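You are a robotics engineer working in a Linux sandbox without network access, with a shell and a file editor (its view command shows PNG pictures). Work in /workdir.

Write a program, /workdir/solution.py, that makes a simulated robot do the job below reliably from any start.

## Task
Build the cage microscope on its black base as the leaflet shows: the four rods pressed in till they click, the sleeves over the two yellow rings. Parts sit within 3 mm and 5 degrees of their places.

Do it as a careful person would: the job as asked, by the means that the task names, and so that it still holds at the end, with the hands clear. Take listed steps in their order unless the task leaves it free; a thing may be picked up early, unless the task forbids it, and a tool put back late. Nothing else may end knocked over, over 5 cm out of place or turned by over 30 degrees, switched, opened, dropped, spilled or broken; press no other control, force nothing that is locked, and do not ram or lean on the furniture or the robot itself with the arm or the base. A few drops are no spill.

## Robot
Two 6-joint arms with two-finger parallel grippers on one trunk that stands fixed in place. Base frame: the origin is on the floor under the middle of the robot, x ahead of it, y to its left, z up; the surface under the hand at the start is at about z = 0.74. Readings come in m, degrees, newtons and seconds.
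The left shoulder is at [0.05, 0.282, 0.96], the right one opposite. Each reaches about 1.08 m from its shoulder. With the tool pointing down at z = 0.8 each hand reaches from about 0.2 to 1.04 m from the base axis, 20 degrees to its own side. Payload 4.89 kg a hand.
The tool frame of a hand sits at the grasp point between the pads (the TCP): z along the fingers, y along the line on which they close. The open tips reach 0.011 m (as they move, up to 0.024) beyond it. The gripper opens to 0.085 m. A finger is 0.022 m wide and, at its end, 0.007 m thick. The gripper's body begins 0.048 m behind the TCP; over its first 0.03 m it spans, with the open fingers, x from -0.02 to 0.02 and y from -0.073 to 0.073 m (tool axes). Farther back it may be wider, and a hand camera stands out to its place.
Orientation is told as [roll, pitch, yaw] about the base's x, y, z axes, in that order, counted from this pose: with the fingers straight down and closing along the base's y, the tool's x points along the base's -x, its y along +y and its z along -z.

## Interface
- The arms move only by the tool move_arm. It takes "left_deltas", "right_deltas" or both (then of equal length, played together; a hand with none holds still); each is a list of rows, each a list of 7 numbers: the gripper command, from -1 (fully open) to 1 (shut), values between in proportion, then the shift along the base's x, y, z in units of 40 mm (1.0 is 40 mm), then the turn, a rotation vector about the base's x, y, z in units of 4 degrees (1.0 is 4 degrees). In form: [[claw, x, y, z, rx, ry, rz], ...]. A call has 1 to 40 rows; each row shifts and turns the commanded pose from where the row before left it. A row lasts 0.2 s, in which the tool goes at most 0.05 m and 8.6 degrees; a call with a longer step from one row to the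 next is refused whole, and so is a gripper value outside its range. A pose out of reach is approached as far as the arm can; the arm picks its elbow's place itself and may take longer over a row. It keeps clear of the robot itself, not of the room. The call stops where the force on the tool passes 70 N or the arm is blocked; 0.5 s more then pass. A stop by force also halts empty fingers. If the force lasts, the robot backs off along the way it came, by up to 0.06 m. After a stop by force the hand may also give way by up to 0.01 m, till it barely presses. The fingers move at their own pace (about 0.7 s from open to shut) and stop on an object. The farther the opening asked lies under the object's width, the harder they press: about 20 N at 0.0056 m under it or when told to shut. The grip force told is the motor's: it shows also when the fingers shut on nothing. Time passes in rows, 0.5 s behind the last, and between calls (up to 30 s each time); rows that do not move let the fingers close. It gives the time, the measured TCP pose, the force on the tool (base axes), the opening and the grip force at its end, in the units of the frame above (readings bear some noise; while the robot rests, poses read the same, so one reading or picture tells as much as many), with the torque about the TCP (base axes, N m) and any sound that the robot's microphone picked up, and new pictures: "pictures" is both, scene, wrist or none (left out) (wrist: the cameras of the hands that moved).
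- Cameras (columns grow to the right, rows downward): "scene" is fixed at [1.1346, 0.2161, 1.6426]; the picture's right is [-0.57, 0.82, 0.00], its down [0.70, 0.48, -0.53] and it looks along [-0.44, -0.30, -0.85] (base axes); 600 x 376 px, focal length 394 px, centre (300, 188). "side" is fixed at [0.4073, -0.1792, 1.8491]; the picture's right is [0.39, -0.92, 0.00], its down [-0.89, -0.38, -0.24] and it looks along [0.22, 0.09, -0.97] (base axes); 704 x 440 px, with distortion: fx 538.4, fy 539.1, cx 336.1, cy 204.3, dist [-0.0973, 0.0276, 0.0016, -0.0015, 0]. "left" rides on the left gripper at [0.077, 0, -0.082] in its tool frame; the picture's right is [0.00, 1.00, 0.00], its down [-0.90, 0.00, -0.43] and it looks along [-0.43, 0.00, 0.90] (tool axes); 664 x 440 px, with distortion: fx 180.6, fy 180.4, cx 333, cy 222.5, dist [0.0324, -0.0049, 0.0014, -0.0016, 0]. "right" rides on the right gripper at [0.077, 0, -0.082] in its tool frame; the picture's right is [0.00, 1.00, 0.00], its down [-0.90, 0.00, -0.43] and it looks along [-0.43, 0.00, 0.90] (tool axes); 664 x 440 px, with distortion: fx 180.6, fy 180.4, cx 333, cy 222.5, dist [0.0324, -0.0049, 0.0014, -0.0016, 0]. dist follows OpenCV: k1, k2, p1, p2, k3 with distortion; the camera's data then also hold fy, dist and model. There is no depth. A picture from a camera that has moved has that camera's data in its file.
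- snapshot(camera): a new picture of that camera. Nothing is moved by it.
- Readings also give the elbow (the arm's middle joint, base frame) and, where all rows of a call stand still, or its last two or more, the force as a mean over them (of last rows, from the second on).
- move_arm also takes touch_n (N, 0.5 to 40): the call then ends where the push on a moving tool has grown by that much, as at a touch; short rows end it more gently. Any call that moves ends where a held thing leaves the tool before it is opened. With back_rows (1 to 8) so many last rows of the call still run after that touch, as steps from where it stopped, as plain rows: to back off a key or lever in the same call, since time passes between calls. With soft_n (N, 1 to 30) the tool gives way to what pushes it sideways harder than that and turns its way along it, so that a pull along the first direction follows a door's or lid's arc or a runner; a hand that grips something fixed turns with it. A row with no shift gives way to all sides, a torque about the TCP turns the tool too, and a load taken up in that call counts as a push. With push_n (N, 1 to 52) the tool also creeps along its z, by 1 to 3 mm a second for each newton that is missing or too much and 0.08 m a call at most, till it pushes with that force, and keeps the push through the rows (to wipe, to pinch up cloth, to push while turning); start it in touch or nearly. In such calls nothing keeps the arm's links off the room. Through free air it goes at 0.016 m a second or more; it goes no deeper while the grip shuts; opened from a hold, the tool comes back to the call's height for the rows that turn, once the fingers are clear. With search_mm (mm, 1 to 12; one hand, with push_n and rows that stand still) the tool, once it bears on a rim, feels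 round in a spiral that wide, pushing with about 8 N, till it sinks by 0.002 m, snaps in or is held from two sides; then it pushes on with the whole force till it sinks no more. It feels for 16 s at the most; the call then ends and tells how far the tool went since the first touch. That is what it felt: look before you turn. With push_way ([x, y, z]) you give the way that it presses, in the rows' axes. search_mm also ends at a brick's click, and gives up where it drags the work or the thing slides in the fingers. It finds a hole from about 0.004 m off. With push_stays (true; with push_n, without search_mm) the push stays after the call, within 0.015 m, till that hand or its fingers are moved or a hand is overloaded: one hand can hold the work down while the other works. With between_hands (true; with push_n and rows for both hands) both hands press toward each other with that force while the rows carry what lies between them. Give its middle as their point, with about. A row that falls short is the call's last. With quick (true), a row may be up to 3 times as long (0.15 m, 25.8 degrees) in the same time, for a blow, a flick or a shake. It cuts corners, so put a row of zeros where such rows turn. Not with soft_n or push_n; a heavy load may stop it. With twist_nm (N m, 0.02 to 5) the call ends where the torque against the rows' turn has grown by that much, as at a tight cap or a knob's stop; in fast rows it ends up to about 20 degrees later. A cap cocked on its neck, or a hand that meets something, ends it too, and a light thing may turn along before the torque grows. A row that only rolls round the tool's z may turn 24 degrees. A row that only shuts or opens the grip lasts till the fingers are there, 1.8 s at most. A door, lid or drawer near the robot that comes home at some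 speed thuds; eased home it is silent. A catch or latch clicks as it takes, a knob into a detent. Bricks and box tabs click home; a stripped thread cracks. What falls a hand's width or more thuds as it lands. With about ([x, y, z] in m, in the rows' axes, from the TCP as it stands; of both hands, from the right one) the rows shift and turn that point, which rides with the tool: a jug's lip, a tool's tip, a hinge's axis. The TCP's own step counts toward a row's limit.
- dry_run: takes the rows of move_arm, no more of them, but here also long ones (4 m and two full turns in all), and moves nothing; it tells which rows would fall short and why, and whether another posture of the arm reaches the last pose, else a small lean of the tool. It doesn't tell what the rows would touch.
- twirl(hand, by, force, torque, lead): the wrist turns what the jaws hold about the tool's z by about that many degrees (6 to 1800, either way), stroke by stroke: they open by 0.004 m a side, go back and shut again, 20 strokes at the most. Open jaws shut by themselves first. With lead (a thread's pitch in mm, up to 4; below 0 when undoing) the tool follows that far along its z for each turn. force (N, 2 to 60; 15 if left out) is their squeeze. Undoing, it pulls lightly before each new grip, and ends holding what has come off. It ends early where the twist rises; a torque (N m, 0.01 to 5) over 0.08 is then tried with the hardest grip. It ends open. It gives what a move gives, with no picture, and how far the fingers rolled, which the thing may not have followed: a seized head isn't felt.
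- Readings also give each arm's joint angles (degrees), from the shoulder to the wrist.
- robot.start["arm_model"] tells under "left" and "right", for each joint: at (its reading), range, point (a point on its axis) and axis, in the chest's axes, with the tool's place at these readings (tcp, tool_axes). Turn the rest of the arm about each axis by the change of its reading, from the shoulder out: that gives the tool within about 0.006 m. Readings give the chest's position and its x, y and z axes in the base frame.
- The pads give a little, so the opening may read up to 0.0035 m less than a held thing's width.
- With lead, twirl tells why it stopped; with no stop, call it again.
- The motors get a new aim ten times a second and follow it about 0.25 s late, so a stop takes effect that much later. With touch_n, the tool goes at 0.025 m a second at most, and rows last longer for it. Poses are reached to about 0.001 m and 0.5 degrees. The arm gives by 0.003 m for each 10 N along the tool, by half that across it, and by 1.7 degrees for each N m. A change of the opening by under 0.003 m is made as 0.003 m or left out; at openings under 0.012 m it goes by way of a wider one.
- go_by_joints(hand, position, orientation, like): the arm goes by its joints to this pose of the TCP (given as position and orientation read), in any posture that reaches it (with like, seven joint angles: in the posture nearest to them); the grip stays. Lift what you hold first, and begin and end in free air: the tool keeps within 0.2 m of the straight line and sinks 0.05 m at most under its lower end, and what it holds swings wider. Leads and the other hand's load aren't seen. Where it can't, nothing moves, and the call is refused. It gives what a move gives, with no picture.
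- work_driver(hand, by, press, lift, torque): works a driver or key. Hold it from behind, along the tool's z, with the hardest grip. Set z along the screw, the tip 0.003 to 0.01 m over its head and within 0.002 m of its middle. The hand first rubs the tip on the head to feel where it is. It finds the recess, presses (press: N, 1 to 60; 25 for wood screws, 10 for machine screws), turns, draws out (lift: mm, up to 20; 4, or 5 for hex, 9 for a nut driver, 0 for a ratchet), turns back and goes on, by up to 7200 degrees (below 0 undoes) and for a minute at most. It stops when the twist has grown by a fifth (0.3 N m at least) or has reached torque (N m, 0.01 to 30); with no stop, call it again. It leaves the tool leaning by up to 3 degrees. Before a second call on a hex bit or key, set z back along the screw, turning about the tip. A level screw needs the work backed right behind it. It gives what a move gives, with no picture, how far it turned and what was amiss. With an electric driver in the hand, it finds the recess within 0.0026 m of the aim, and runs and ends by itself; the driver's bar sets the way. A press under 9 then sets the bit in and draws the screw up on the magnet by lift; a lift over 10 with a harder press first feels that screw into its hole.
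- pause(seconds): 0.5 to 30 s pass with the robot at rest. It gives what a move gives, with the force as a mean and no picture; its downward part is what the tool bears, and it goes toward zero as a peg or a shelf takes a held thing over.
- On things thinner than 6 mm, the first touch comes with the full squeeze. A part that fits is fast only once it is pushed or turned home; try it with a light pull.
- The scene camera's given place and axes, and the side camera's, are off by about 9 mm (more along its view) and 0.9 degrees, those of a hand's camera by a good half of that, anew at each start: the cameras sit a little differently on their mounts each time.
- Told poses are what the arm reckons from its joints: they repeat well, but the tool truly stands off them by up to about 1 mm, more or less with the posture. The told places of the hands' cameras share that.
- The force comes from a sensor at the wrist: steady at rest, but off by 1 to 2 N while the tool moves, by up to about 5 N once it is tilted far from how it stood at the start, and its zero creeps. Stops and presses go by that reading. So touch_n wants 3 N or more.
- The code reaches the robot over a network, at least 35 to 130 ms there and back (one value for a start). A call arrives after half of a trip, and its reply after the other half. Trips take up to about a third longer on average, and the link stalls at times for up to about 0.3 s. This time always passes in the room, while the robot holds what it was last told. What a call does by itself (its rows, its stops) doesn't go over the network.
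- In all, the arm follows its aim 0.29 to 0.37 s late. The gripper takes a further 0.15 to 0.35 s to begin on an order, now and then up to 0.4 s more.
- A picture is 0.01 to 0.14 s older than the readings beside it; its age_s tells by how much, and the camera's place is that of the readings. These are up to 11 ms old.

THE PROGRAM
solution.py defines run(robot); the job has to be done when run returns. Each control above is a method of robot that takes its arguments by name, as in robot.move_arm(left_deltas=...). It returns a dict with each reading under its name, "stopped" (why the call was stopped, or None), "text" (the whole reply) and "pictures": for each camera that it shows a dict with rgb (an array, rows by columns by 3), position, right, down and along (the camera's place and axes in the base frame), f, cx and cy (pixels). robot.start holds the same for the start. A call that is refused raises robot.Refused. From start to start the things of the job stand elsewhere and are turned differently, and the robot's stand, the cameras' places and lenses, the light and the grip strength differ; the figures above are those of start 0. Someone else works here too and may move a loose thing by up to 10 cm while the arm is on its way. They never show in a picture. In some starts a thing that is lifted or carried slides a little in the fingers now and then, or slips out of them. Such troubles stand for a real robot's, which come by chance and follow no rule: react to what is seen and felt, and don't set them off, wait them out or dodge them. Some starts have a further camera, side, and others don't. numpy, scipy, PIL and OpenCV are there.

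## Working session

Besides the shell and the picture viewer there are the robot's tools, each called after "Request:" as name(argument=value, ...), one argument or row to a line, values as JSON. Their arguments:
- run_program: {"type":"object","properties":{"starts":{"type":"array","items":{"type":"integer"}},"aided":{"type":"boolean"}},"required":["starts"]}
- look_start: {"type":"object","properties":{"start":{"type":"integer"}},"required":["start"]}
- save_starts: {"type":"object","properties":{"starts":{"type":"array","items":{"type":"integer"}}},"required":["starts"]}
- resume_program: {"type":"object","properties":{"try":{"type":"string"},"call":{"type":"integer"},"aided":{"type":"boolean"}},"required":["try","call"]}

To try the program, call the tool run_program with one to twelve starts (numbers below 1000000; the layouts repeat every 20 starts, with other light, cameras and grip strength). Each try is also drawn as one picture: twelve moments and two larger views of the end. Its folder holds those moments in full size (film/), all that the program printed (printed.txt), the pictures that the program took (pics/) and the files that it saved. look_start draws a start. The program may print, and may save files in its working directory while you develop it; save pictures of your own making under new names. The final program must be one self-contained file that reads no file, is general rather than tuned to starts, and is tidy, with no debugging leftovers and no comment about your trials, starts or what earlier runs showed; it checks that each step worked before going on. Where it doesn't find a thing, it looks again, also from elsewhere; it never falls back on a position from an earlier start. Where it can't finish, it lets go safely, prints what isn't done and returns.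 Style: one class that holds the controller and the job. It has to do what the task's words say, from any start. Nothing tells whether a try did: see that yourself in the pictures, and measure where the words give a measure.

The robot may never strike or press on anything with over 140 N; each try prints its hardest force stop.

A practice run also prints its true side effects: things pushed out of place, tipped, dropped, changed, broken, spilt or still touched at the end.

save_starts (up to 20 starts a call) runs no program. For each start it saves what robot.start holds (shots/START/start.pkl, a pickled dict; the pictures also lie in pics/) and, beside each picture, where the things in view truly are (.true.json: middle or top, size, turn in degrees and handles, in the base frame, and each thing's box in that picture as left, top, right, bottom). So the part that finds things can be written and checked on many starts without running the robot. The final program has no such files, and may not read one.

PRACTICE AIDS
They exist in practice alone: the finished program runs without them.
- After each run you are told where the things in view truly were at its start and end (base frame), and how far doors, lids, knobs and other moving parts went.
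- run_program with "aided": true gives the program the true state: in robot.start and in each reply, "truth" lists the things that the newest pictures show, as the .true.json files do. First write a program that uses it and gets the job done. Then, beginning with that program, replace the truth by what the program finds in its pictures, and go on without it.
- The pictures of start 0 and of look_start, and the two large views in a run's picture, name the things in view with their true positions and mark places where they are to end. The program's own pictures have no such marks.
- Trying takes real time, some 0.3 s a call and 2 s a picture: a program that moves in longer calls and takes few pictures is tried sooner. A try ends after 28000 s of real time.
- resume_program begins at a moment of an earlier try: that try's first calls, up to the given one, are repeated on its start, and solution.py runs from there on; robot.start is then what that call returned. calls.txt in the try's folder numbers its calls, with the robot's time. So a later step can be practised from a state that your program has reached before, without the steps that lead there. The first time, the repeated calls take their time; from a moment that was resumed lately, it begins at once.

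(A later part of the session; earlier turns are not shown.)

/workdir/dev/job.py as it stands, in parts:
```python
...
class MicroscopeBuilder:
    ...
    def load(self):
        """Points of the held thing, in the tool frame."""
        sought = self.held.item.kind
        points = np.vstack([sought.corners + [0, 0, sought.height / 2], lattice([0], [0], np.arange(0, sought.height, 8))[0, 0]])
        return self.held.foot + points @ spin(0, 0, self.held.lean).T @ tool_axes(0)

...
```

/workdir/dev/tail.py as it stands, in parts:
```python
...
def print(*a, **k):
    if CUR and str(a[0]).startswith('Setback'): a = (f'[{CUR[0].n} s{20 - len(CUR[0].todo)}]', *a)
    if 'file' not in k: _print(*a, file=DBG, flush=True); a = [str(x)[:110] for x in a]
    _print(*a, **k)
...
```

```bash
cd /workdir; awk -F'[][ ]' '$2>=89 && $2<=335' runs/026_start106/dbg.txt | cut -c1-220; echo;  awk -F'[][ ]' '$2>=89 && $2<=230' runs/026_start101/dbg.txt | cut -c1-220; python3 - <<'E'
import pickle
st=pickle.load(open('shots/6/start.pkl','rb'))
for h in ('left','right'):
    print(h,{k:v for k,v in st['arm_model'][h].items()})
E
cat kin.py | head -60
```

```text
[89 s2] Setback: DROP rod at [-47. 197.  78.].
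[104 t234 r] inspect rod [744.1   4.2 744.8 -60.   -1.7  89.2] s0.55 e0 -> rod [744.9   4.5 743.  -59.7   0.   90. ] s0.61 e31
[104 t234 r] stock {}
[104 t234 r] did recover [744.1   4.2 817.   80.    0.    0. ] rod [744.9   4.5 743.  -59.7   0.   90. ] s0.61 e31
[111 t255 l] at [762.9 -24.2 768.9 120.1   0.    0.1] ['pick'] [-1.5  0.8  2.8] 0.0
[111 s2] Setback: stopped in row 2 (left hand): the force on the tool passed its limit at 70 N (the readings are from after the stop); the commanded pose is now the measured one.
[126 t286 l] inspect rod [738.7  -0.4 744.2 -60.1  -0.9  89.1] s0.73 e0 -> rod [739.   -0.6 743.  -59.8   0.   90. ] s0.72 e36
[126 t286 l] stock {}
[126 t286 l] did recover [738.7  -0.4 817.   80.    0.    0. ] rod [739.   -0.6 743.  -59.8   0.   90. ] s0.72 e36
[133 t303 l] picked  rod [739.5  -2.2 743.  -59.8   0.   90. ] [-59.8   0.    0. ] [32.4 -0.  21.6] 5.9
[142 t329 l] at [481.5 104.1 991.  -29.7  -0.2 -89.8] ['hand_over'] [-5.2 -1.9 -2.1] 24.0
[142 s2] Setback: the arm fell short of its aim.
[152 t349 l] stock {'rod': 1}
[162 t371 r] heard: thud, thud
[176 t402 r] inspect rod [660.6 129.3 776.1 107.6   2.8 126. ] s0.31 e0 -> decoy
[176 t402 r] stock {'rod': 1}
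[198 t455 r] stock {'rod': 1}
[198 t455 r] did recover [ 891.2 -199.8  930.     0.     0.     0. ] diffuser [ 764.2 -169.8  768.    -0.     0.     0. ] s1.00 e0
[207 t478 r] drew rod [727.6 130.2 813.    0.    0.    0.9] [-0.1  0.  93.3]
[214 t495 r]   in after 0 [-0.2 -0.3] [-0.1  0.  93.1]
[215 t498 r]   down False 2.3 [-0.7 -0.7  4.4]
[217 t502 r] heard: snap
[230 t532 l] drew rod [773.8 130.  813.    0.    0.    1. ] [ 0.4 -0.  93.2]
[231 s3] Setback: DROP rod at [-97. 300.  81.].
[246 t563 l] inspect rod [647.8 132.1 772.5 177.4   2.4 115.2] s0.82 e0 -> rod [645.7 131.8 773.8 176.    5.7 115. ] s0.75 e35
[246 t563 l] stock {}
[246 t563 l] did recover [647.8 132.1 902.2  80.    0.    0. ] rod [645.7 131.8 773.8 176.    5.7 115. ] s0.75 e35
[253 t578 l] picked  rod [646.4 131.8 773.8  -1.6   0.   65.2] [-1.6  0.   0. ] [28.9  0.  29.9] 5.9
[258 t594 l] did set_down [ 718.3   64.6  830.  -120.     0.    24.8] rod [ 704.2   40.2  743.  -120.     0.    90. ] s0.70 e0
[265 t611 l] picked  rod [705.9  42.1 743.   60.    0.   90. ] [60.  0.  0.] [31.3  0.  22.2] 5.5
[274 t638 l] at [481.8 103.3 991.6 -29.9  -0.1 -90. ] ['hand_over'] [-4.5 -1.3 -1.3] 24.0
[274 s3] Setback: the arm fell short of its aim.
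[284 t658 l] stock {'rod': 1}
[294 t680 r] heard: thud, thud
[302 t694 r] stock {'rod': 1}
[324 t748 r] stock {'rod': 1}
[324 t748 r] did recover [ 891.2 -199.8  930.     0.     0.     0. ] rod [683. 130. 813.   0.   0.   0.] s1.00 e0
[332 s3] Setback: the fingers missed the rod.
cpu 208

[93 t202 l] drew rod [583.4 129.3 813.    0.    0.    1. ] [-0.4  0.  93.4]
[94 s2] Setback: DROP rod at [ 9. 32. 77.].
[111 t244 r] inspect rod [ 702.  -125.   764.   116.5    3.1   96.2] s0.86 e0 -> rod [ 702.2 -125.4  765.7  116.5    3.3   95.8] s0.88 e40
[111 t244 r] stock {}
[111 t244 r] did recover [ 702. -125.  824.   80.    0.    0.] rod [ 702.2 -125.4  765.7  116.5    3.3   95.8] s0.88 e40
[118 t259 r] picked  rod [ 703.6 -126.6  765.7  -64.3    0.   -95.8] [-64.3   0.    0. ] [-32.1   0.   13.4] 5.7
[123 t274 r] did set_down [755.2   6.7 829.4  90.    0.    5.8] rod [755.2 -29.6 743.   90.    0.  -90. ] s0.70 e0
[131 t296 l] picked  rod [756.7 -34.3 743.  -89.1   0.   90. ] [-89.1   0.    0. ] [32.5  0.  22.1] 6.1
[140 t321 l] at [481.4 103.3 991.3 -29.9   0.1 -89.9] ['hand_over'] [ 1.4 -2.  -0.3] 23.9
[140 s2] Setback: the arm fell short of its aim.
[150 t340 l] stock {'rod': 1}
[160 t361 r] heard: thud, thud, thud
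[174 t390 r] inspect rod [568.5 114.6 790.  110.7   1.8 131.7] s0.32 e0 -> decoy
[174 t390 r] stock {'rod': 1}
[196 t440 r] stock {'rod': 1}
[196 t440 r] did recover [ 792.2 -199.6  930.     0.     0.     0. ] diffuser [ 665.2 -169.6  768.    -0.     0.     0. ] s1.00 e0
[206 t466 l] drew rod [629.  129.2 813.    0.    0.    0.9] [ 0.1 -0.  93.4]
[213 t483 l]   in after 0 [0.1 0. ] [ 0.1 -0.  93.5]
[214 t486 l]   down False 2.3 [-0.8  1.   4.3]
[216 t490 l] heard: snap
[228 t513 l] drew rod [674.  129.  813.    0.    0.    0.8] [-0.4 -0.  92.9]
[229 s3] Setback: DROP rod at [ 22. 134.  78.].
cpu 207
left {'at': [7.97, 9.82, 0.0, 89.64, 99.46, 89.99, 7.96], 'range': [[-170.0, 170.0], [-95.0, 112.0], [0.0, 0.0], [2.0, 164.0], [-66.0, 273.0], [-170.0, 170.0], [-175.0, 175.0]], 'point': [[0.06, 0.42, 0.0], [0.0409, 0.2833, 0.0], [0.0409, 0.2833, 0.0], [0.1308, 0.403, 0.4188], [0.5137, 0.3494, 0.3543], [0.4961, 0.2236, 0.3543], [0.5951, 0.2098, 0.2543]], 'axis': [[0.0, 0.0, -1.0], [0.1387, 0.9903, 0.0], [0.0, 0.0, 0.0], [0.1387, 0.9903, 0.0], [-0.1387, -0.9903, 0.0], [0.9903, -0.1387, -0.0001], [0.0001, 0.0001, 1.0]], 'slides': [False, False, False, False, False, False, False], 'tcp': [0.5951, 0.2097, 0.1123], 'tool_axes': [[-1.0, 0.0002, 0.0001], [0.0002, 1.0, -0.0001], [-0.0001, -0.0001, -1.0]]}
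right {'at': [-6.65, 3.89, 0.0, 98.39, 102.28, 90.01, -6.63], 'range': [[-170.0, 170.0], [-95.0, 112.0], [0.0, 0.0], [2.0, 164.0], [-66.0, 273.0], [-170.0, 170.0], [-175.0, 175.0]], 'point': [[0.06, -0.42, 0.0], [0.076, -0.2829, 0.0], [0.076, -0.2829, 0.0], [0.0895, -0.4164, 0.424], [0.4699, -0.4608, 0.3406], [0.4846, -0.3346, 0.3406], [0.584, -0.3462, 0.2406]], 'axis': [[0.0, 0.0, 1.0], [0.1158, 0.9933, 0.0], [0.0, 0.0, 0.0], [0.1158, 0.9933, 0.0], [-0.1158, -0.9933, 0.0], [-0.9933, 0.1158, 0.0001], [-0.0001, -0.0001, -1.0]], 'slides': [False, False, False, False, False, False, False], 'tcp': [0.5839, -0.3462, 0.0985], 'tool_axes': [[-1.0, 0.0004, 0.0001], [0.0004, 1.0, -0.0001], [-0.0001, -0.0001, -1.0]]}
import numpy as np
from scipy.spatial.transform import Rotation as Rot
def fk(m,q,chest):
    R=np.eye(3); t=np.zeros(3); ax=[];pt=[]
    for j in (0,1,3,4,5,6):
        a=R@np.array(m['axis'][j]); a/=np.linalg.norm(a); p=R@np.array(m['point'][j])+t
        ax.append(a);pt.append(p)
        Q=Rot.from_rotvec(a*np.radians(q[j]-m['at'][j])).as_matrix()
        R=Q@R; t=Q@(t-p)+p
    p=R@np.array(m['tcp'])+t; ax=np.array(ax); pt=np.array(pt)
    J=np.c_[np.cross(ax,p-pt),ax].T
    return p+chest,R@np.array(m['tool_axes']).T,J
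```

```bash
cd /workdir && ls dev && wc -l dev/vis.py dev/job.py dev/tail.py && cat build.sh && cat dev/job.py | head -420
```

```text
__pycache__
core.py
job.py
job_v2a.py
main.py
tail.py
vis.py
vis_v2a.py
x_drop.py
x_rods.py
  644 dev/vis.py
  829 dev/job.py
   67 dev/tail.py
 1540 total
#!/bin/bash
cd /workdir; cat dev/vis.py dev/job.py > dev/main.py
if [ "$1" = final ]; then cp dev/main.py solution.py; else cat dev/main.py dev/tail.py $1 > solution.py; fi
python3 -m py_compile solution.py


# ---------------------------------------------------------------- ways to hold things

def bearings(item):
    """The thing's pose told in each way that has its y axis about level, so that fingers can close along it."""
    axes = spin(*upended(item)[3:])
    for turn, flip in product(range(0, 360, item.kind.period or 15), (0, 180) if item.kind.two_ended else (0,)):
        turned = axes @ spin(turn, 0, flip)
        if abs(turned[2, 1]) < 0.6:
            angles = Rotation.from_matrix(turned).as_euler('ZXY', degrees=True).round(3)
            if abs(angles[0]) <= 125 and (abs(angles[2]) < 135 or not item.kind.two_ended):
                yield changed(item, pose=np.r_[item.pose[:3], angles])


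def rough_bearings(item):
    """The thing taken for a plain block, from every side that the fingers can span."""
    body, heading = placed(item.kind.corners, item.pose), upended(item)[3] * has_heading(item)
    for yaw in np.arange(-120, 120, 15) + heading % 15:
        low, high = (body @ spin(yaw)).min(0), (body @ spin(yaw)).max(0)
        if high[1] - low[1] < 75:
            yield changed(item, kind=block(*(high - low)), pose=np.r_[spin(yaw) @ (low + high) / 2, yaw, 0, 0], rough=True)


def grasp(item, pitch, station=0):
    """The tool's pose for taking a thing by its wide end, or a rod at a station from its middle, clear of its support."""
    width, height, bite = item.kind.width, item.kind.height, item.kind.bite
    if abs(item.pose[5]) < 30:
        station = height / 2 - bite + 8
    elif item.name != 'rod':
        station = max(height / 2 - min(bite, 16) + 4, 14.5 - height / 2)
    angles = (*item.pose[3:5], pitch)
    position = item.pose[:3] + station * axis_of(item) - (tip_reach(width) - 8) * tool_axes(*angles)[:, 2]
    fingers = np.vstack([hand_blocks(gap)[:4].reshape(-1, 3) for gap in (width, width + 11)])
    support = placed(item.kind.corners, item.pose)[:, 2].min() + min(1.5, width / 15)
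    sunk = max(support - position[2] - (fingers @ tool_axes(*angles)[2]).min(), 0)
    return np.r_[position + sunk * spin(*angles[:2])[:, 2], angles]


def purchase(item, pose):
    """What length of the thing's wide end lies between the pads at this pose of the tool."""
    piece, height = item.kind.shape[0], item.kind.height
    line = placed(lattice([0], [0], np.arange(piece.bottom, piece.top, 0.25) - height / 2)[0, 0], item.pose)
    x, _, z = ((line - pose[:3]) @ tool_axes(*pose[3:])).T
    return 0.25 * np.sum((np.abs(x) < 11) & (np.abs(tip_reach(item.kind.width) - 16 - z) < 16))


def best_rest(item, lean):
    """The tilt nearest upright at which a thing held at this lean can be set down, and the tool's pitch for that."""
    for tilt, sign in product(item.kind.tilts, (1, -1)):
        pitch = (sign * tilt - lean + 180) % 360 - 180
        if abs(pitch - np.clip(pitch, *PITCHES)) < 0.5 + 0.16 * tilt:
            return sign * tilt, np.clip(pitch, *PITCHES)
    return 180, 0


def grips(item):
    """The ways to take a thing, each with the trouble it makes. Rough ones only serve to get it out of a tight spot."""
    pitches, ways = (0, -20, 20, 35, *PITCHES), []
    for held, pitch, station in product(bearings(item), pitches, (-35, -55, -15, 10) if item.name == 'rod' else (0,)):
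        pose, (_, roll, tilt) = grasp(held, pitch, station), held.pose[3:]
        if item.name == 'rod':
            regrasps = int((roll, tilt, pitch) != (0, 90, 0) or station > -35)
        else:
            regrasps = (tilt != 0 or pitch != 0) + round(abs(best_rest(item, tilt - pitch)[0]) / 90)
        trouble = 100 * max(4 - purchase(held, pose), 0) + 130 * regrasps + 2 * abs(roll) + 40 * (station == -55)
        ways.append(Record(held=held, pose=pose, gap=round(held.kind.width + 11), trouble=trouble, ready=not regrasps))
    extra = min(way.trouble for way in ways) + 220
    for held, pitch, shift in product(rough_bearings(item), pitches, (0, -7, 7)):
        pose = grasp(held, pitch) + shift * np.r_[spin(held.pose[3])[:, 0], 0, 0, 0]
        askew = abs((held.pose[3] - upended(item)[3] + 45) % 90 - 45) * has_heading(item)
        ways.append(Record(held=held, pose=pose, gap=round(held.kind.width + 6), trouble=extra + 3 * (askew + abs(shift)), ready=False))
    return ways


# ---------------------------------------------------------------- the robot and its job

class MicroscopeBuilder:
    """Drives the two arms and builds the microscope. A step that goes wrong raises RuntimeError and is tried again."""

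    def __init__(self, robot):
        self.robot, self.state = robot, robot.start
        self.shoulder = {hand: np.add(self.state['arm_model'][hand]['point'][0], self.state['chest position']) * 1e3
                         for hand in PARKED}
        self.gap = {hand: 85 for hand in PARKED}
        self.mount = {hand: np.zeros(6) for hand in PARKED}
        self.base = {hand: pose_at((680, -80), DECK) for hand in PARKED}
        self.aim, self.trim = {}, {}
        self.things, self.doubts, self.tried = [], [], []
        self.held, self.clicked = None, False
        self.todo = list(STEPS)
        self.hand = 'right'
        for hand in PARKED:
            self.adopt_pose(hand)

    # ------------------------------------------------------------ readings and plain moves

    def tool(self, hand=None):
        hand = hand or self.hand
        turn = Rotation.from_euler('xyz', self.state[hand + '_orientation'], degrees=True).as_matrix()
        return np.array(self.state[hand + '_position']) * 1e3, turn * [-1, 1, -1]

    def force(self):
        return np.array(self.state.get(self.hand + '_mean force', self.state[self.hand + '_ft_force']))

    def opening(self):
        return self.state[self.hand + '_finger_gap'] * 1e3

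    def here(self, z=None):
        pose = self.aim[self.hand].copy()
        pose[2] = pose[2] if z is None else z
        return pose

    def adopt_pose(self, hand):
        """Takes the measured pose as the aim."""
        position, axes = self.tool(hand)
        self.aim[hand] = np.r_[position, Rotation.from_matrix(axes * [-1, 1, -1]).as_euler('ZXY', degrees=True)]
        self.trim[hand] = np.zeros(6)

    def play(self, rows, **options):
        """Sends rows of shifts and turns to the working hand. True if they ended at a touch that was asked for."""
        claw = 1 - 2 * self.gap[self.hand] / 85
        rows = [[claw, *map(float, row / [40, 40, 40, 4, 4, 4])] for row in rows]
        self.state = self.robot.move_arm(**{self.hand + '_deltas': rows}, pictures='none', **options)
        why, text = self.state['stopped'], self.state['text']
        self.clicked |= any(line.startswith('heard') and 'snap' in line for line in text.splitlines())
        if why and 'as much as was asked' in why:
            return True
        if why or 'out of reach' in text or 'would meet' in text:
            self.adopt_pose(self.hand)
            raise RuntimeError(why or 'the arm fell short of its aim')
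        return False

    def move(self, *path, step=30, rest=1, touch=None):
        """Goes through the poses in rows of step mm at most. With touch (N), stops at a touch and returns True."""
        hand, rows = self.hand, []
        for start, goal in zip((self.here(), *path), path):
            count = int(max(1, np.ceil(np.linalg.norm((goal - start)[:3]) / step - 1e-6),
                            np.ceil(np.linalg.norm((goal - start)[3:]) / 7)))
            poses = np.linspace(start, goal, count + 1)
            rows += [np.r_[(b - a)[:3], turn_between(tool_axes(*a[3:]), tool_axes(*b[3:]))]
                     for a, b in zip(poses, poses[1:])]
        rows[0], self.trim[hand] = rows[0] + self.trim[hand], np.zeros(6)
        rows += [np.zeros(6)] * (0 if touch else rest)
        self.aim[hand] = np.array(goal, float)
        for first in range(0, len(rows), 40):
            if self.play(rows[first:first + 40], **({'touch_n': touch} if touch else {})):
                way = unit((goal - start)[:3])
                self.aim[hand][:3] += way * ((self.tool()[0] - goal[:3]) @ way)
                return True
        if np.linalg.norm(self.force()) < 1.8:
            position, axes = self.tool()
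            error = np.r_[goal[:3] - position, turn_between(axes, tool_axes(*goal[3:]))]
            scatter = np.repeat([0.5, 0.25], 3)
            self.trim[hand] = np.clip(error - 0.7 * np.clip(error, -scatter, scatter), -1.5, 1.5)
        return False

    def rise(self, by, **options):
        return self.move(self.here() + by * UP, **options)

    def grip(self, gap):
        """Sets the opening; 0 shuts the fingers on what is between them."""
        gap = round(min(gap, 85))
        if gap != self.gap[self.hand]:
            self.gap[self.hand] = gap
            self.play([np.zeros(6)] * 2)

    def look(self):
        picture = self.robot.snapshot(camera=self.hand)['pictures'][self.hand]
        return make_view(picture, self.mount[self.hand], self.tool(), self.opening(), self.base[self.hand])

    # ------------------------------------------------------------ the room, and ways through it

    def beyond_reach(self, hand, pose):
        """How much too far from the shoulder a pose is."""
        wrist = pose[:3] - 242 * tool_axes(*pose[3:])[:, 2] - self.shoulder[hand]
        reach = np.sqrt(max(813 ** 2 - wrist[2] ** 2, 0)) + 100 - 1.2 * np.hypot(*pose[4:])
        return np.linalg.norm(wrist[:2]) - np.hypot(reach, 134)

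    def within_reach(self, pose):
        outward = unit(pose[:2] - self.shoulder[self.hand][:2])
        return np.r_[pose[:2] - outward * max(self.beyond_reach(self.hand, pose), 0), pose[2:]]

    def lift(self, by):
        self.move(self.within_reach(self.here() + by * UP), step=12)

    def heights(self, margin, without=None):
        return height_map([item for item in self.things if item is not without], self.base['right'], margin)

    @staticmethod
    def depth(points, pose, height_at, floor=TABLE):
        """How far points of the tool frame would stick into things at this pose; below 0 they are clear."""
        points = pose[:3] + points @ tool_axes(*pose[3:]).T
        return (np.maximum(height_at(points), floor) - points[:, 2]).max()

    def travel(self, goal):
        """Goes to the goal, or as near above it as is clear. What is held is carried low over the table."""
        start, height_at, hand = self.here(), self.heights(10), hand_points(round(self.opening()))

        def lowest(pose):
            if not self.held:
                return pose[2] + self.depth(hand, pose, height_at, LOOSE_TOP) + 12
            leeway = 45 if self.held.item.name == 'rod' else 12
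            return pose[2] + max(self.depth(hand, pose, height_at) + 12, self.depth(self.load(), pose, height_at) + leeway)

        path = np.linspace(start, goal, int(max(apart(start, goal) / 22, np.abs(goal - start)[3:].max() / 6)) + 2)
        needed = np.array([lowest(pose) for pose in path])
        z = np.max([needed, np.r_[needed[1:], 0], np.r_[0, needed[:-1]]], axis=0)
        z = np.maximum(z, min(start[2], goal[2]) if self.held else path[:, 2])
        path[:, 2] = np.minimum(np.maximum.accumulate(z), np.maximum.accumulate(z[::-1])[::-1])
        path = [self.within_reach(pose) for pose in [*path, pose_at(goal, max(goal[2], needed[-1]), *goal[3:])]]
        self.move(*(path if path[0][2] > start[2] else path[1:]), step=25 if self.held else 35)

    def use(self, hand):
        """Makes this the working hand, with the other one out of its way."""
        for other, place in PARKED.items():
            if other != hand and np.abs(self.aim[other] - place).max() > 5:
                self.hand = other
                self.travel(np.array(place, float))
        self.hand = hand

    def use_for(self, point):
        """Makes a hand that has this point well within its reach the working hand, and opens it wide."""
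        self.use(min(PARKED, key=lambda hand: max(self.beyond_reach(hand, pose_at(point, 900)), -70) + (hand != self.hand)))
        self.grip(85)

    def look_from(self, xy, z, yaw=0):
        """A view with the camera at this place, or as near as the arm gets."""
        self.travel(np.r_[np.r_[xy, z] - tool_axes(yaw) @ [77, 0, -82], yaw, 0, 0])
        return self.look()

    # ------------------------------------------------------------ finding things

    def locate_base(self):
        self.use('right')
        for xy in ((600, -70), (520, -70), (600, -220), (600, 80)):
            self.move(self.here(1000), pose_at(xy, 1000, pitch=-15))
            base, match = find_base(self.look())
            if match > 0.6:
                self.base = {hand: base for hand in PARKED}
                self.things = [resting('base', base, TABLE, base[3])]
                self.things[0].loose = False
                return
        raise RuntimeError('the base is nowhere to be seen')

    def survey(self, hand, spots=((-130, 120), (-130, 360), (0, 360), (0, 120))):
        """Views from above of this hand's half of the bay."""
        self.use(hand)
        self.grip(85)
        side = 1 if hand == 'left' else -1
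        return [self.look_from(self.base[hand][:2] + [x, side * y], 1012) for x, y in spots]

    def calibrate_hand(self, hand):
        """Learns from the rings how the camera sits and where this arm has the base. Returns its survey."""
        views = self.survey(hand)
        close, middle = [], self.base[hand][:2]
        self.move(self.within_reach(pose_at(middle, self.here()[2])))
        for turn in (0, 20, -20):
            for back, z, yaw in ((0, 820, -90), (0, 820, 0), (0, 820, 90), (77, 850, 90), (77, 850, 0), (77, 850, -90)):
                self.travel(pose_at(middle + back * spin(yaw + turn)[:2, 0], z, yaw + turn))
                close.append(self.look())
            mount, base, misfit = calibrate(close + views, self.base[hand])
            if misfit < 0.4:
                self.mount[hand], self.base[hand] = mount, base
                self.move(self.within_reach(self.here(930)))
                return [mounted(view, mount) for view in views]
        raise RuntimeError(f'the {hand} camera does not make out the yellow rings')

    def loose(self, name):
        return [item for item in self.things if item.name == name and item.loose]

    def lacking(self, name):
        wanted = 1 if name in ('rack', 'stand') else sum(step.name == name for step in self.todo)
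        return max(wanted - len(self.loose(name)), 0)

    def discard(self, item):
        self.things = [other for other in self.things if other is not item]

    def supports(self, plates=True):
        return [item for item in self.things if item.name in ('base', 'rack', 'stand') or plates and 'plate' in item.name]

    def uncluttered(self, views, sought=None):
        """The views less the known things, but for the one sought and those that others can lie on."""
        spared = [sought, *self.supports()]
        clutter = bodies_of([item for item in self.things if not any(item is other for other in spared)])
        return [masked(view, clutter) for view in views]

    def ground(self):
        grid = level_grid(*(BAY + self.base['right'][:2]), 2.5, TABLE)
        grid[..., 2] = height_map(self.supports(), self.base['right'], 0)(grid)
        return grid

    def has_room(self, item, height_at):
        """Whether a thing's core would be clear of the leaflet and of what the height map holds."""
        core = placed(0.6 * item.kind.corners, item.pose)
        return item.pose[0] < self.base['right'][0] + BAY[1, 0] - 16 and (height_at(core) < core[:, 2]).all()

    def find_standing(self, views, names, least):
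        """Takes up the lacking things of these kinds that plainly stand on the table."""
        views, ground = self.uncluttered(views), self.ground()
        found = [item for name in names if self.lacking(name) for item in sightings(views, name, ground, fallen=False)]
        for item in sorted(found, key=lambda item: -item.score):
            if item.score > least and self.lacking(item.name) and self.heights(2)(item.pose) <= TABLE:
                self.things.append(item)

    def find_standing_rods(self, views, least):
        holes = [(spot_on(rack.pose, place), RACK_FLOOR) for rack in self.loose('rack') for place in RACK_HOLES]
        holes += [(spot_on(self.base['right'], step.place), step.seat) for step in self.todo[:1] if step.name == 'rod']
        for rod in (resting('rod', *hole) for hole in holes):
            near = nearest_views(views, rod.pose)
            if self.lacking('rod') and len(near) > 1 and all(apart(rod.pose, other.pose) > 10 for other in self.loose('rod')):
                if fit(near, rod, ridge_score, (3, 3, 0), rounds=2).score > least:
                    self.things.append(rod)

    def find_fallen(self, views, name):
        """Looks closely at the likeliest places for a lacking thing that may rest anywhere and anyhow."""
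        views, ground = self.uncluttered(views), self.ground()
        solid = height_map(self.supports(plates=False), self.base['right'], 0)
        hunches = fallen_rods(views, ground) if name == 'rod' else sightings(views, name, ground, fallen=True)
        hunches = sorted((item for item in hunches if item.score > 0.25 and self.has_room(item, solid)), key=lambda item: -item.score)
        for _ in range(3):
            spent = [(item, 1) for item in self.loose(name)] + [entry for entry in self.doubts if entry[0].name == name]
            hunches = [item for item in hunches if sum(doubt for other, doubt in spent if apart(item.pose, other.pose) < 20) < 1]
            if hunches and self.lacking(name):
                self.inspect(hunches[0], solid)

    def inspect(self, hunch, solid):
        """Looks at a hunch from three sides. A place that shows nothing is not looked at again."""
        self.things.append(hunch)
        try:
            self.use_for(hunch.pose)
            views = []
            for yaw in (-80, 0, 80):
                self.travel(pose_at(hunch.pose, hunch.pose[2] + 60, yaw))
                views.append(self.look())
        finally:
            self.discard(hunch)
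        floors = np.unique(height_map(self.supports(), self.base['right'], 0)(hunch.pose[:2] + circle(12)).round())
        found = [item for item in identify(self.uncluttered(views), hunch, floors)
                 if item.score > 0.25 and item.evidence > 5 and self.has_room(item, solid)]
        self.things += found[:1]
        if not found:
            self.doubts.append((hunch, 1))

    def take_stock(self, views):
        """Strikes the things that the views show to be gone from their places, and seeks all that are lacking."""
        for item in [item for item in self.things if item.loose and not (item.name == 'rod' and stands(item))]:
            near = nearest_views(self.uncluttered(views, item), item.pose)
            if len(near) > 1 and slide(near, item, presence(item), 3, 2).score < 0.5 * item.score:
                self.discard(item)
        if self.lacking('rack'):
            self.things = [item for item in self.things if not (item.name == 'rod' and item.loose and stands(item))]
        self.find_standing(views, ('rack', 'stand'), 0.5)
        self.find_standing_rods(views, 0.4)
        for name in PARTS:
            if self.lacking(name):
                self.find_fallen(views, name)

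    def search(self, name, point=None):
        """Looks round a point, then all over the bay and again from elsewhere, till no such thing is lacking."""
        if point is not None:
            self.use_for(point)
            self.take_stock([self.look_from(point[:2] + offset, 985) for offset in ((-70, -70), (-70, 70), (30, 0))])
        for spots in (((-130, 120), (-130, 360), (0, 360), (0, 120)), ((-190, 30), (-190, 240), (-60, 450), (50, 240), (50, 30))):
            if self.lacking(name):
                self.take_stock(self.survey('left', spots) + self.survey('right', spots))

    def find(self, name):
        """A loose thing of this kind: one that has fallen first, else the nearest to the base."""
        if not self.loose(name):
            self.doubts = []
            self.search(name)
        if not self.loose(name):
            raise RuntimeError(f'no {name} is to be seen')
        goal = self.shoulder['right'] if name == 'rod' else self.base['right']
        return min(self.loose(name), key=lambda item: (stands(item), apart(item.pose, goal)))

    # ------------------------------------------------------------ taking things

    def held_axis(self):
        """The way that the held thing's top points, in the tool frame."""
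        return tool_axes(0).T @ spin(0, 0, self.held.lean)[:, 2]

    def load(self):
        """Points of the held thing, in the tool frame."""
        sought = self.held.item.kind
        points = np.vstack([sought.corners + [0, 0, sought.height / 2], lattice([0], [0], np.arange(0, sought.height, 8))[0, 0]])
        return self.held.foot + points @ spin(0, 0, self.held.lean).T @ tool_axes(0)

    def foot(self):
        position, axes = self.tool()
        return position + axes @ self.held.foot

    def pose_with_foot_at(self, xy, z, yaw, tilt=0):
        angles = yaw, 0, (tilt - self.held.lean + 180) % 360 - 180
        axes = self.tool()[1] if np.abs(self.here()[3:] - angles).max() < 0.01 else tool_axes(*angles)
        return np.r_[np.r_[xy[:2], z] - axes @ self.held.foot, angles]

    def entry(self, hand, step):
        """The upright tool's pose with a step's part just over the place where it enters."""
        sought = KINDS[step.name]
        yaw = self.base[hand][3] + 45 * np.sign(step.place[0] * step.place[1])
        z = step.rim + 35 + sought.height - sought.bite + tip_reach(sought.width)
        return pose_at(spot_on(self.base[hand], step.place), z, yaw)

    def reaches(self, hand, step):
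        return self.beyond_reach(hand, self.entry(hand, step)) < (-10 if step.name == 'rod' else 0)

    def plan_grasp(self, item, step):
        """The hand and the grip that leave most room and make least trouble."""
        plans = []
        for way, (hand, side) in product(grips(item), (('left', 1), ('right', -1))):
            beyond = max(self.beyond_reach(hand, way.pose + 35 * UP), 0)
            across = max((self.base[hand][1] - way.pose[1]) * side, 0)
            handed_on = way.ready and not self.reaches(OTHER[hand] if item.name == 'rod' else hand, step)
            failures = sum(np.abs(way.pose - former).max() < 20 for former in self.tried)
            cost = way.trouble + 300 * beyond + 250 * failures + 100 * handed_on + 5 * (hand != self.hand)
            plans.append((cost + across / 10 + abs(way.pose[3]) / 10 + abs(way.pose[5]) / 2, hand, way))
        maps = [(self.heights(margin, item), weight) for margin, weight in ((0, 600), (2, 200), (4, 60), (8, 30))]
        maps.append((height_map([other for other in self.things if not movable(other)], self.base['right'], 0), 2000))
```

```bash
cd /workdir && sed -n 420,830p dev/job.py
```

```text
        maps.append((height_map([other for other in self.things if not movable(other)], self.base['right'], 0), 2000))
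        best = np.inf, None, None
        for cost, hand, way in sorted(plans, key=lambda plan: plan[0]):
            for height_at, weight in maps:
                if cost < best[0]:
                    cost += weight * np.clip(self.depth(hand_points(way.gap), way.pose, height_at) / 2, 0, 1)
            best = min(best, (cost, hand, way), key=lambda plan: plan[0])
        return best[1:]

    def close_on(self, item, pitch):
        """Shuts the fingers on a thing and notes how it sits in them."""
        position, axes = self.tool()
        self.grip(0)
        if item.rough and self.opening() > 4:
            item.kind.width = self.opening()
        if abs(self.opening() - item.kind.width) > 1.2:
            raise RuntimeError(f'the fingers missed the {item.name}')
        foot = item.pose[:3] - axis_of(item) * item.kind.height / 2
        self.held = Record(item=item, foot=(foot - position) @ axes * [1, 0, 1], lean=item.pose[5] - pitch, unsure=False)

    def holds(self):
        return self.held and abs(self.opening() - self.held.item.kind.width) < 2

    def check_hold(self):
        if not self.holds():
            raise RuntimeError(f'the {self.held.item.name} has left the fingers')

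    def make_room(self, item, step):
        """Moves the loose parts aside that even the best grip on a thing would meet."""
        _, way = self.plan_grasp(item, step)

        def meets(things):
            return self.depth(hand_points(way.gap), way.pose, height_map(things, self.base['right'], 0)) > 1

        for other in [other for other in self.things if movable(other) and other is not item]:
            if meets([other]) and not meets([]):
                self.pick(other, step)
                self.set_down()

    def pick(self, item, step):
        """Takes a thing from where it rests, going by a close view of it. True if it needs no other grip after."""
        hand, way = self.plan_grasp(item, step)
        self.use(hand)
        self.grip(way.gap)
        self.tried.append(way.pose)
        self.travel(way.pose + 35 * UP)
        self.discard(item)
        views = [self.look()]
        seen = slide(views, item, presence(item), 7, 3)
        if seen.score < 0.4 * item.score or np.linalg.norm(np.cross((seen.pose - item.pose)[:3], axis_of(item))) > 5:
            self.tried.pop()
            self.doubts.append((item, 0.5))
            raise RuntimeError(f'the {item.name} is not where it was')
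        seen = refine(views, seen).pose
        for pose in (way.pose, way.held.pose):
            pose[:3] = seen[:3] + spin(seen[3] - item.pose[3]) @ (pose - item.pose)[:3]
            pose[3] += seen[3] - item.pose[3]
        away = np.r_[spin(*way.pose[3:5])[:, 2], 0, 0, 0]
        if self.move(way.pose + 25 * away, step=5, touch=6) or self.move(way.pose, step=5, touch=5):
            if self.here()[2] > way.pose[2] + 2:
                raise RuntimeError(f'something is in the way to the {item.name}')
            self.rise(0.7)
        self.close_on(way.held, way.pose[5])
        self.tried.pop()
        self.move(self.here() + 20 * away, step=10)
        self.check_hold()
        return way.ready

    def grip_rod(self, rod, yaw):
        """Comes down over a standing rod, the tool leaning as the rod does, and shuts the fingers on it."""
        pose = grasp(thing('rod', np.r_[rod.pose[:3], yaw, rod.pose[4:]]), rod.pose[5])
        self.move(pose_at(pose, self.here()[2], *pose[3:]))
        if self.move(pose, step=5, touch=5):
            raise RuntimeError('something is in the way to the rod')
        self.close_on(rod, rod.pose[5])

    def draw_rod(self, rod, hand):
        """Draws a rod from the rack."""
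        self.use(hand)
        self.grip(24)
        views = []
        for yaw in (70, 0):
            self.travel(pose_at(rod.pose, ROD_TOP + 36, yaw))
            views.append(self.look())
        rack = self.find('rack')
        seen = slide(views, rack, colour_score, 5, 2)
        if seen.score < 0.4 * rack.score:
            raise RuntimeError('the rack is not where it was')
        rack.pose = refine(views, seen).pose
        hole = min((spot_on(rack.pose, place) for place in RACK_HOLES), key=lambda xy: apart(xy, rod.pose))
        top = fit(views, resting('rod', hole, RACK_FLOOR), edge_score, (6, 6, 0), rounds=4, steps=15, above=ROD_TOP - 8)
        lean = (top.pose[0] - hole[0]) / (ROD_TOP - RACK_TOP + 10)
        self.discard(rod)
        self.grip_rod(thing('rod', pose_at(hole + [47 * lean, 0], rod.pose[2], pitch=np.degrees(lean))), 0)
        self.rise(45, step=10)
        self.check_hold()

    def hand_over(self):
        """Turns a rod that is held across the fingers upright, with the tool level, and gives its top to the other hand."""
        giver, yaw = self.hand, -30 if self.hand == 'left' else 30
        self.travel(pose_at(HANDOVER, 900, yaw))
        self.move(pose_at(HANDOVER, HANDOVER[2], yaw), pose_at(HANDOVER, HANDOVER[2], yaw, 0, -90), rest=2)
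        self.check_hold()
        held, rod = self.held, resting('rod', self.foot(), self.foot()[2])
        self.hand, self.held, above = OTHER[giver], None, rod.pose[2] + 105
        try:
            self.grip(24)
            self.move(self.here(above), pose_at(rod.pose, above))
            self.grip_rod(rod, 0)
        except RuntimeError:
            self.grip(24)
            self.move(self.here(above), pose_at(PARKED[self.hand], above))
            self.hand, self.held = giver, held
            raise
        self.hand = giver
        self.grip(24)
        self.move(self.here() - 60 * np.r_[spin(yaw)[:, 0], 0, 0, 0], pose_at(PARKED[giver], HANDOVER[2], yaw, 0, -90), np.array(PARKED[giver], float))
        self.hand, self.held.unsure = OTHER[giver], True
        self.check_hold()

    # ------------------------------------------------------------ setting things down

    def release(self, item, loose=True):
        """Lets go of the held thing, which then rests as given."""
        held, self.held = self.held.item, None
        self.things.append(changed(item, score=min(held.score, 0.7), loose=loose))
        self.grip(max(held.kind.width + 5, 14))

    def lower_to(self, z, press=5):
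        """Lowers the held thing till its foot is at this height or meets something. True at a touch."""
        if self.foot()[2] - z > 14 and self.rise(z + 10 - self.foot()[2], step=3, touch=press + 3):
            return True
        return self.rise(z - self.foot()[2], step=1, touch=press)

    def free_spots(self):
        """Spots on the table that both hands reach, the roomiest and nearest first."""
        grid = level_grid(*(self.base['right'][:2] + [(-170, -260), (100, 260)]), 10, TABLE)
        room = cv2.distanceTransform((self.heights(4)(grid) <= TABLE).astype(np.uint8), cv2.DIST_L2, 5) * 10
        worth = np.minimum(room, 75) - apart(grid, self.here()) / 30
        return [spot for spot in grid.reshape(-1, 3)[np.argsort(-worth.ravel())][:400]
                if all(self.beyond_reach(hand, pose_at(spot, 900)) < -20 for hand in PARKED)]

    def roomiest(self, spots, poses_for):
        """The spot and yaw at which the hand is clear in all poses that poses_for(spot, yaw) gives, and the load in the first."""
        points, height_at = hand_points(round(self.held.item.kind.width + 11)), self.heights(6)
        best = np.inf, None, None
        for spot, yaw in product(spots, (0, 30, -30, 60, -60, 90, -90, 120, -120)):
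            poses = poses_for(spot, yaw)
            cost = max(self.depth(self.load(), poses[0], height_at) - 3, *(self.depth(points, pose, height_at) - 3 for pose in poses),
                       *(self.beyond_reach(self.hand, pose + 35 * UP) + 15 for pose in poses))
            best = min(best, (cost, spot, yaw), key=lambda choice: choice[0])
            if cost <= 0:
                break
        return best

    def set_down(self):
        """Sets the held thing on a free spot, as near upright as the wrist allows and ready to be taken again."""
        item, lean = self.held.item, self.held.lean
        if item.name == 'rod' and abs(item.pose[5]) < 30 and not item.rough:
            return self.return_rod()
        tilt, pitch = best_rest(item, lean)
        sunk = self.depth(self.load(), pose_at(MIDDLE, TABLE, pitch=pitch), lambda points: TABLE)
        middle = self.held.foot + self.held_axis() * item.kind.height / 2

        def poses_for(spot, yaw):
            first = pose_at(spot[:2] - (tool_axes(yaw, 0, pitch) @ middle)[:2], TABLE + sunk, yaw, 0, pitch)
            return first, grasp(resting(item.name, spot, TABLE, yaw, tilt), np.clip(tilt, *PITCHES))

        _, spot, yaw = self.roomiest(self.free_spots()[::3], poses_for)
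        pose = poses_for(spot, yaw)[0]
        self.travel(pose + 20 * UP)
        self.check_hold()
        if not self.move(pose + 8 * UP, step=4, touch=5):
            self.move(pose - 4 * UP, step=1, touch=3)
        self.release(resting(item.name, spot, TABLE, yaw, tilt))
        self.lift(LOOSE_TOP + 10 - TABLE)
        if item.rough:
            self.things.pop()
            self.search(item.name, spot)

    # ------------------------------------------------------------ fitting things together

    def feel(self, xy, rim, doubt=0.9):
        """Gets the held thing's foot into its fit at xy: comes down on the rim, then hops to the likeliest spot left."""
        yaw = self.here()[3]
        for above in (12, 8):
            self.move(self.pose_with_foot_at(xy, rim + above, yaw), step=12)
        if not self.rise(-12, step=1, touch=4):
            return
        self.settle_on(rim)
        top = self.foot()[2]
        offsets = level_grid((-6, -6), (6.01, 6.01), 0.1, 0)
        odds = (1 + (((offsets @ spin(yaw))[..., :2] / (doubt, 0.5)) ** 2).sum(-1) / 3) ** -2.5
        for hop in range(int(24 * doubt)):
            odds *= 1 - 0.9 * np.exp(-(apart(offsets, self.foot()[:2] - xy) / 0.55) ** 4)
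            best = offsets.reshape(-1, 3)[cv2.GaussianBlur(odds, (0, 0), 3.5).argmax(), :2]
            over = self.pose_with_foot_at(xy + best, top + 1.5, yaw)
            detour = over + [2 * (-1) ** hop, 2 * (-1) ** (hop // 2), 0, 0, 0, 0]
            self.move(*[self.here(over[2])] * 2, detour, over, over, *(over - down * UP for down in (1, 2, 3, 4)), rest=2)
            self.check_hold()
            if self.foot()[2] < top - 0.7:
                self.rise(-3, step=1, rest=2)
                if self.foot()[2] < top - 3:
                    return
        raise RuntimeError(f'the {self.held.item.name} does not go in')

    def settle_on(self, z, slack=2):
        """The held thing's foot touches at this height. True if that shows it to have slid in the fingers."""
        slid = self.foot()[2] - z
        if abs(slid) > slack:
            self.held.foot -= slid * self.held_axis()
        return abs(slid) > 2

    def sight_rod(self):
        """Looks at the held rod over the bare table, and corrects where its foot is and how it leans."""
        self.travel(self.pose_with_foot_at(self.free_spots()[0], TABLE + 45, self.here()[3]))
        self.check_hold()
        ahead, axes = -spin(self.here()[3])[:, 0], self.tool()[1]
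        offset = foot_offset(self.look(), self.foot(), ahead)
        self.held.lean += np.degrees(offset / np.linalg.norm(self.held.foot - [0, 0, 12]))
        self.held.foot += offset * ahead @ axes
        self.held.unsure = True

    def enter_rod(self, hole, middle, face, yaw):
        """Puts the held rod into a hole. A touch on the face beside the hole tells how far it stands out of the fingers."""
        beside = hole + 14 * unit(hole - middle[:2])
        self.travel(self.pose_with_foot_at(beside, face + 45, yaw))
        self.check_hold()
        self.move(self.pose_with_foot_at(beside, face + 45, yaw))
        if not self.rise(-55, step=2.5, touch=4):
            raise RuntimeError('the rod does not reach down to its hole')
        askew = self.settle_on(face, slack=0) or self.held.unsure
        self.rise(12)
        if askew:
            self.sight_rod()
            self.travel(self.pose_with_foot_at(hole, face + 45, yaw))
        self.feel(hole, face, 1.6 if askew else 0.9)

    def leave_rod(self, hole, floor, loose=True):
        self.release(resting('rod', hole, floor), loose)
        self.move(self.here(ROD_TOP + 40), step=15)

    def return_rod(self):
        """Puts the held rod into the rack's empty hole that is nearest to the right arm."""
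        rack = self.find('rack')
        holes = [spot_on(rack.pose, place) for place in RACK_HOLES]
        hole = min((xy for xy in holes if all(apart(xy, rod.pose) > 10 for rod in self.loose('rod'))),
                   key=lambda xy: apart(xy, self.shoulder['right']))
        self.enter_rod(hole, rack.pose, RACK_TOP, 0)
        self.lower_to(RACK_FLOOR - 2)
        self.leave_rod(hole, RACK_FLOOR)

    def press_rod(self, step):
        """Presses the held rod, which stands in its hole, till it clicks."""
        self.clicked = False
        self.lower_to(step.seat - 2, press=6)
        for _ in range(25):
            if self.clicked or self.force()[2] > 55:
                break
            self.rise(-3, step=1, rest=2)
        self.rise(max(self.force()[2], 0) / 2, rest=2)
        if not self.clicked and not self.rise(6, step=1, touch=4):
            raise RuntimeError('the rod has not clicked in')
        self.leave_rod(spot_on(self.base[self.hand], step.place), step.seat, loose=False)

    def fetch_rod(self, step):
        """Gets a rod upright into a hand that reaches its hole, from the rack or from where it fell."""
        hand = 'left' if self.reaches('left', step) else 'right'
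        for _ in range(6):
            rod = self.find('rod')
            if stands(rod):
                self.draw_rod(rod, hand if self.beyond_reach(hand, pose_at(rod.pose, ROD_TOP + 36)) < -12 else 'left')
            else:
                self.make_room(rod, step)
                if self.pick(rod, step):
                    self.hand_over()
            if abs(self.held.lean) < 30 and not self.held.item.rough and self.reaches(self.hand, step):
                return
            self.set_down()
        raise RuntimeError('no hand gets a rod to its hole')

    def fit_rod(self, step):
        """Puts a rod in its hole and presses it home. One that hung askew gets a straight grip for that."""
        hole = spot_on(self.base['right'], step.place)
        if not any(stands(rod) and apart(rod.pose, hole) < 5 for rod in self.loose('rod')):
            self.fetch_rod(step)
            entry = self.entry(self.hand, step)
            self.enter_rod(entry[:2], self.base[self.hand], DECK, entry[3])
            if not self.held.lean:
                return self.press_rod(step)
            self.lower_to(step.seat - 2, press=4)
            self.leave_rod(entry[:2], step.seat)
        self.use(self.hand if self.reaches(self.hand, step) else OTHER[self.hand])
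        self.grip(24)
        entry = self.entry(self.hand, step)
        self.travel(pose_at(entry, ROD_TOP + 36, entry[3]))
        self.discard(min(self.loose('rod'), key=lambda rod: apart(rod.pose, hole)))
        self.grip_rod(resting('rod', entry, step.seat), entry[3])
        self.press_rod(step)

    def fetch(self, step):
        """Gets the step's part upright into an upright hand that reaches its place."""
        for _ in range(6):
            self.make_room(self.find(step.name), step)
            if self.pick(self.find(step.name), step) and self.reaches(self.hand, step):
                return
            self.set_down()
        raise RuntimeError(f'no hand gets the {step.name} to its place')

    def lower_into(self, step):
        """Brings the held part to its place and lowers it to its seat, or as far as the rods let the hand down."""
        entry = self.entry(self.hand, step)
        xy, yaw = entry[:2], entry[3]
        self.travel(self.pose_with_foot_at(xy, step.rim + 20, yaw))
        self.check_hold()
        lowest = step.seat - 2
        if any(item.name == 'rod' and not item.loose for item in self.things):
            lowest = max(lowest, ROD_TOP - PALM + 1.5 - self.held.foot[2])
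        if lowest < step.rim - 4:
            self.feel(xy, step.rim)
        else:
            for above in (8, 4):
                self.move(self.pose_with_foot_at(xy, lowest + above, yaw), step=10)
        self.lower_to(lowest)
        self.check_hold()
        if self.foot()[2] > (step.seat + 4 if lowest < step.seat else lowest + 10):
            raise RuntimeError(f'the {step.name} sticks above its seat')

    def fit_part(self, step):
        """Puts a part in its seat and sees that it is there. One that slips right over its place may well be."""
        self.fetch(step)
        entry, sought = self.entry(self.hand, step), KINDS[step.name]
        try:
            self.lower_into(step)
        except RuntimeError:
            if self.holds() or apart(self.here(), entry) > 10:
                raise
        self.held = None
        self.grip(sought.width + 5)
        self.lift(45)
        part = changed(resting(step.name, entry, step.seat, self.base[self.hand][3]), loose=False)
        for turn in (0, 25, -25):
            if turn:
                self.travel(pose_at(entry, self.here()[2], entry[3] + turn))
            if shows_seated(self.look(), part):
                return self.things.append(part)
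        raise RuntimeError(f'the {step.name} does not show in its seat')

    # ------------------------------------------------------------ the job

    def recover(self, step):
        """Frees the hand after a setback, and looks for what has been lost or moved."""
        where = self.tool()[0]
        if self.holds():
            self.lift(25)
            self.set_down()
        else:
            self.held = None
            self.grip(KINDS[step.name].width + 11)
            self.lift(35)
            self.search(step.name, where)

    def build(self):
        self.locate_base()
        views = self.calibrate_hand('right') + self.calibrate_hand('left')
        self.find_standing(views, ('rack', 'stand'), 0.5)
        self.find_standing_rods(views, 0.15)
        self.find_standing(views, [name for name in PARTS if name != 'rod'], 0.56)
        self.take_stock(views)
        while self.todo:
            step = self.todo[0]
            for attempt in range(8):
                try:
                    if attempt:
                        self.recover(step)
                    (self.fit_rod if step.name == 'rod' else self.fit_part)(step)
                    break
                except RuntimeError as setback:
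                    print(f'Setback: {setback}.')
            else:
                raise RuntimeError(f'the {step.name} could not be fitted')
            self.todo.pop(0)
            self.doubts, self.tried = [], []

    def withdraw(self):
        """Sets down what is still held, if need be right where it is, and takes the hands clear."""
        troubles = (RuntimeError, self.robot.Refused)
        with suppress(*troubles):
            if self.holds():
                self.lift(25)
                self.set_down()
        with suppress(*troubles):
            if self.holds():
                self.rise(TABLE - self.foot()[2], step=3, touch=4)
                self.release(self.held.item)
        with suppress(*troubles):
            self.held = None
            self.use(None)

    def run(self):
        try:
            self.build()
            print('The microscope is built.')
        except (RuntimeError, self.robot.Refused) as trouble:
            print(f'Stopped: {trouble}. Not done:', ', '.join(step.name for step in self.todo))
        self.withdraw()


def run(robot):
    MicroscopeBuilder(robot).run()
```

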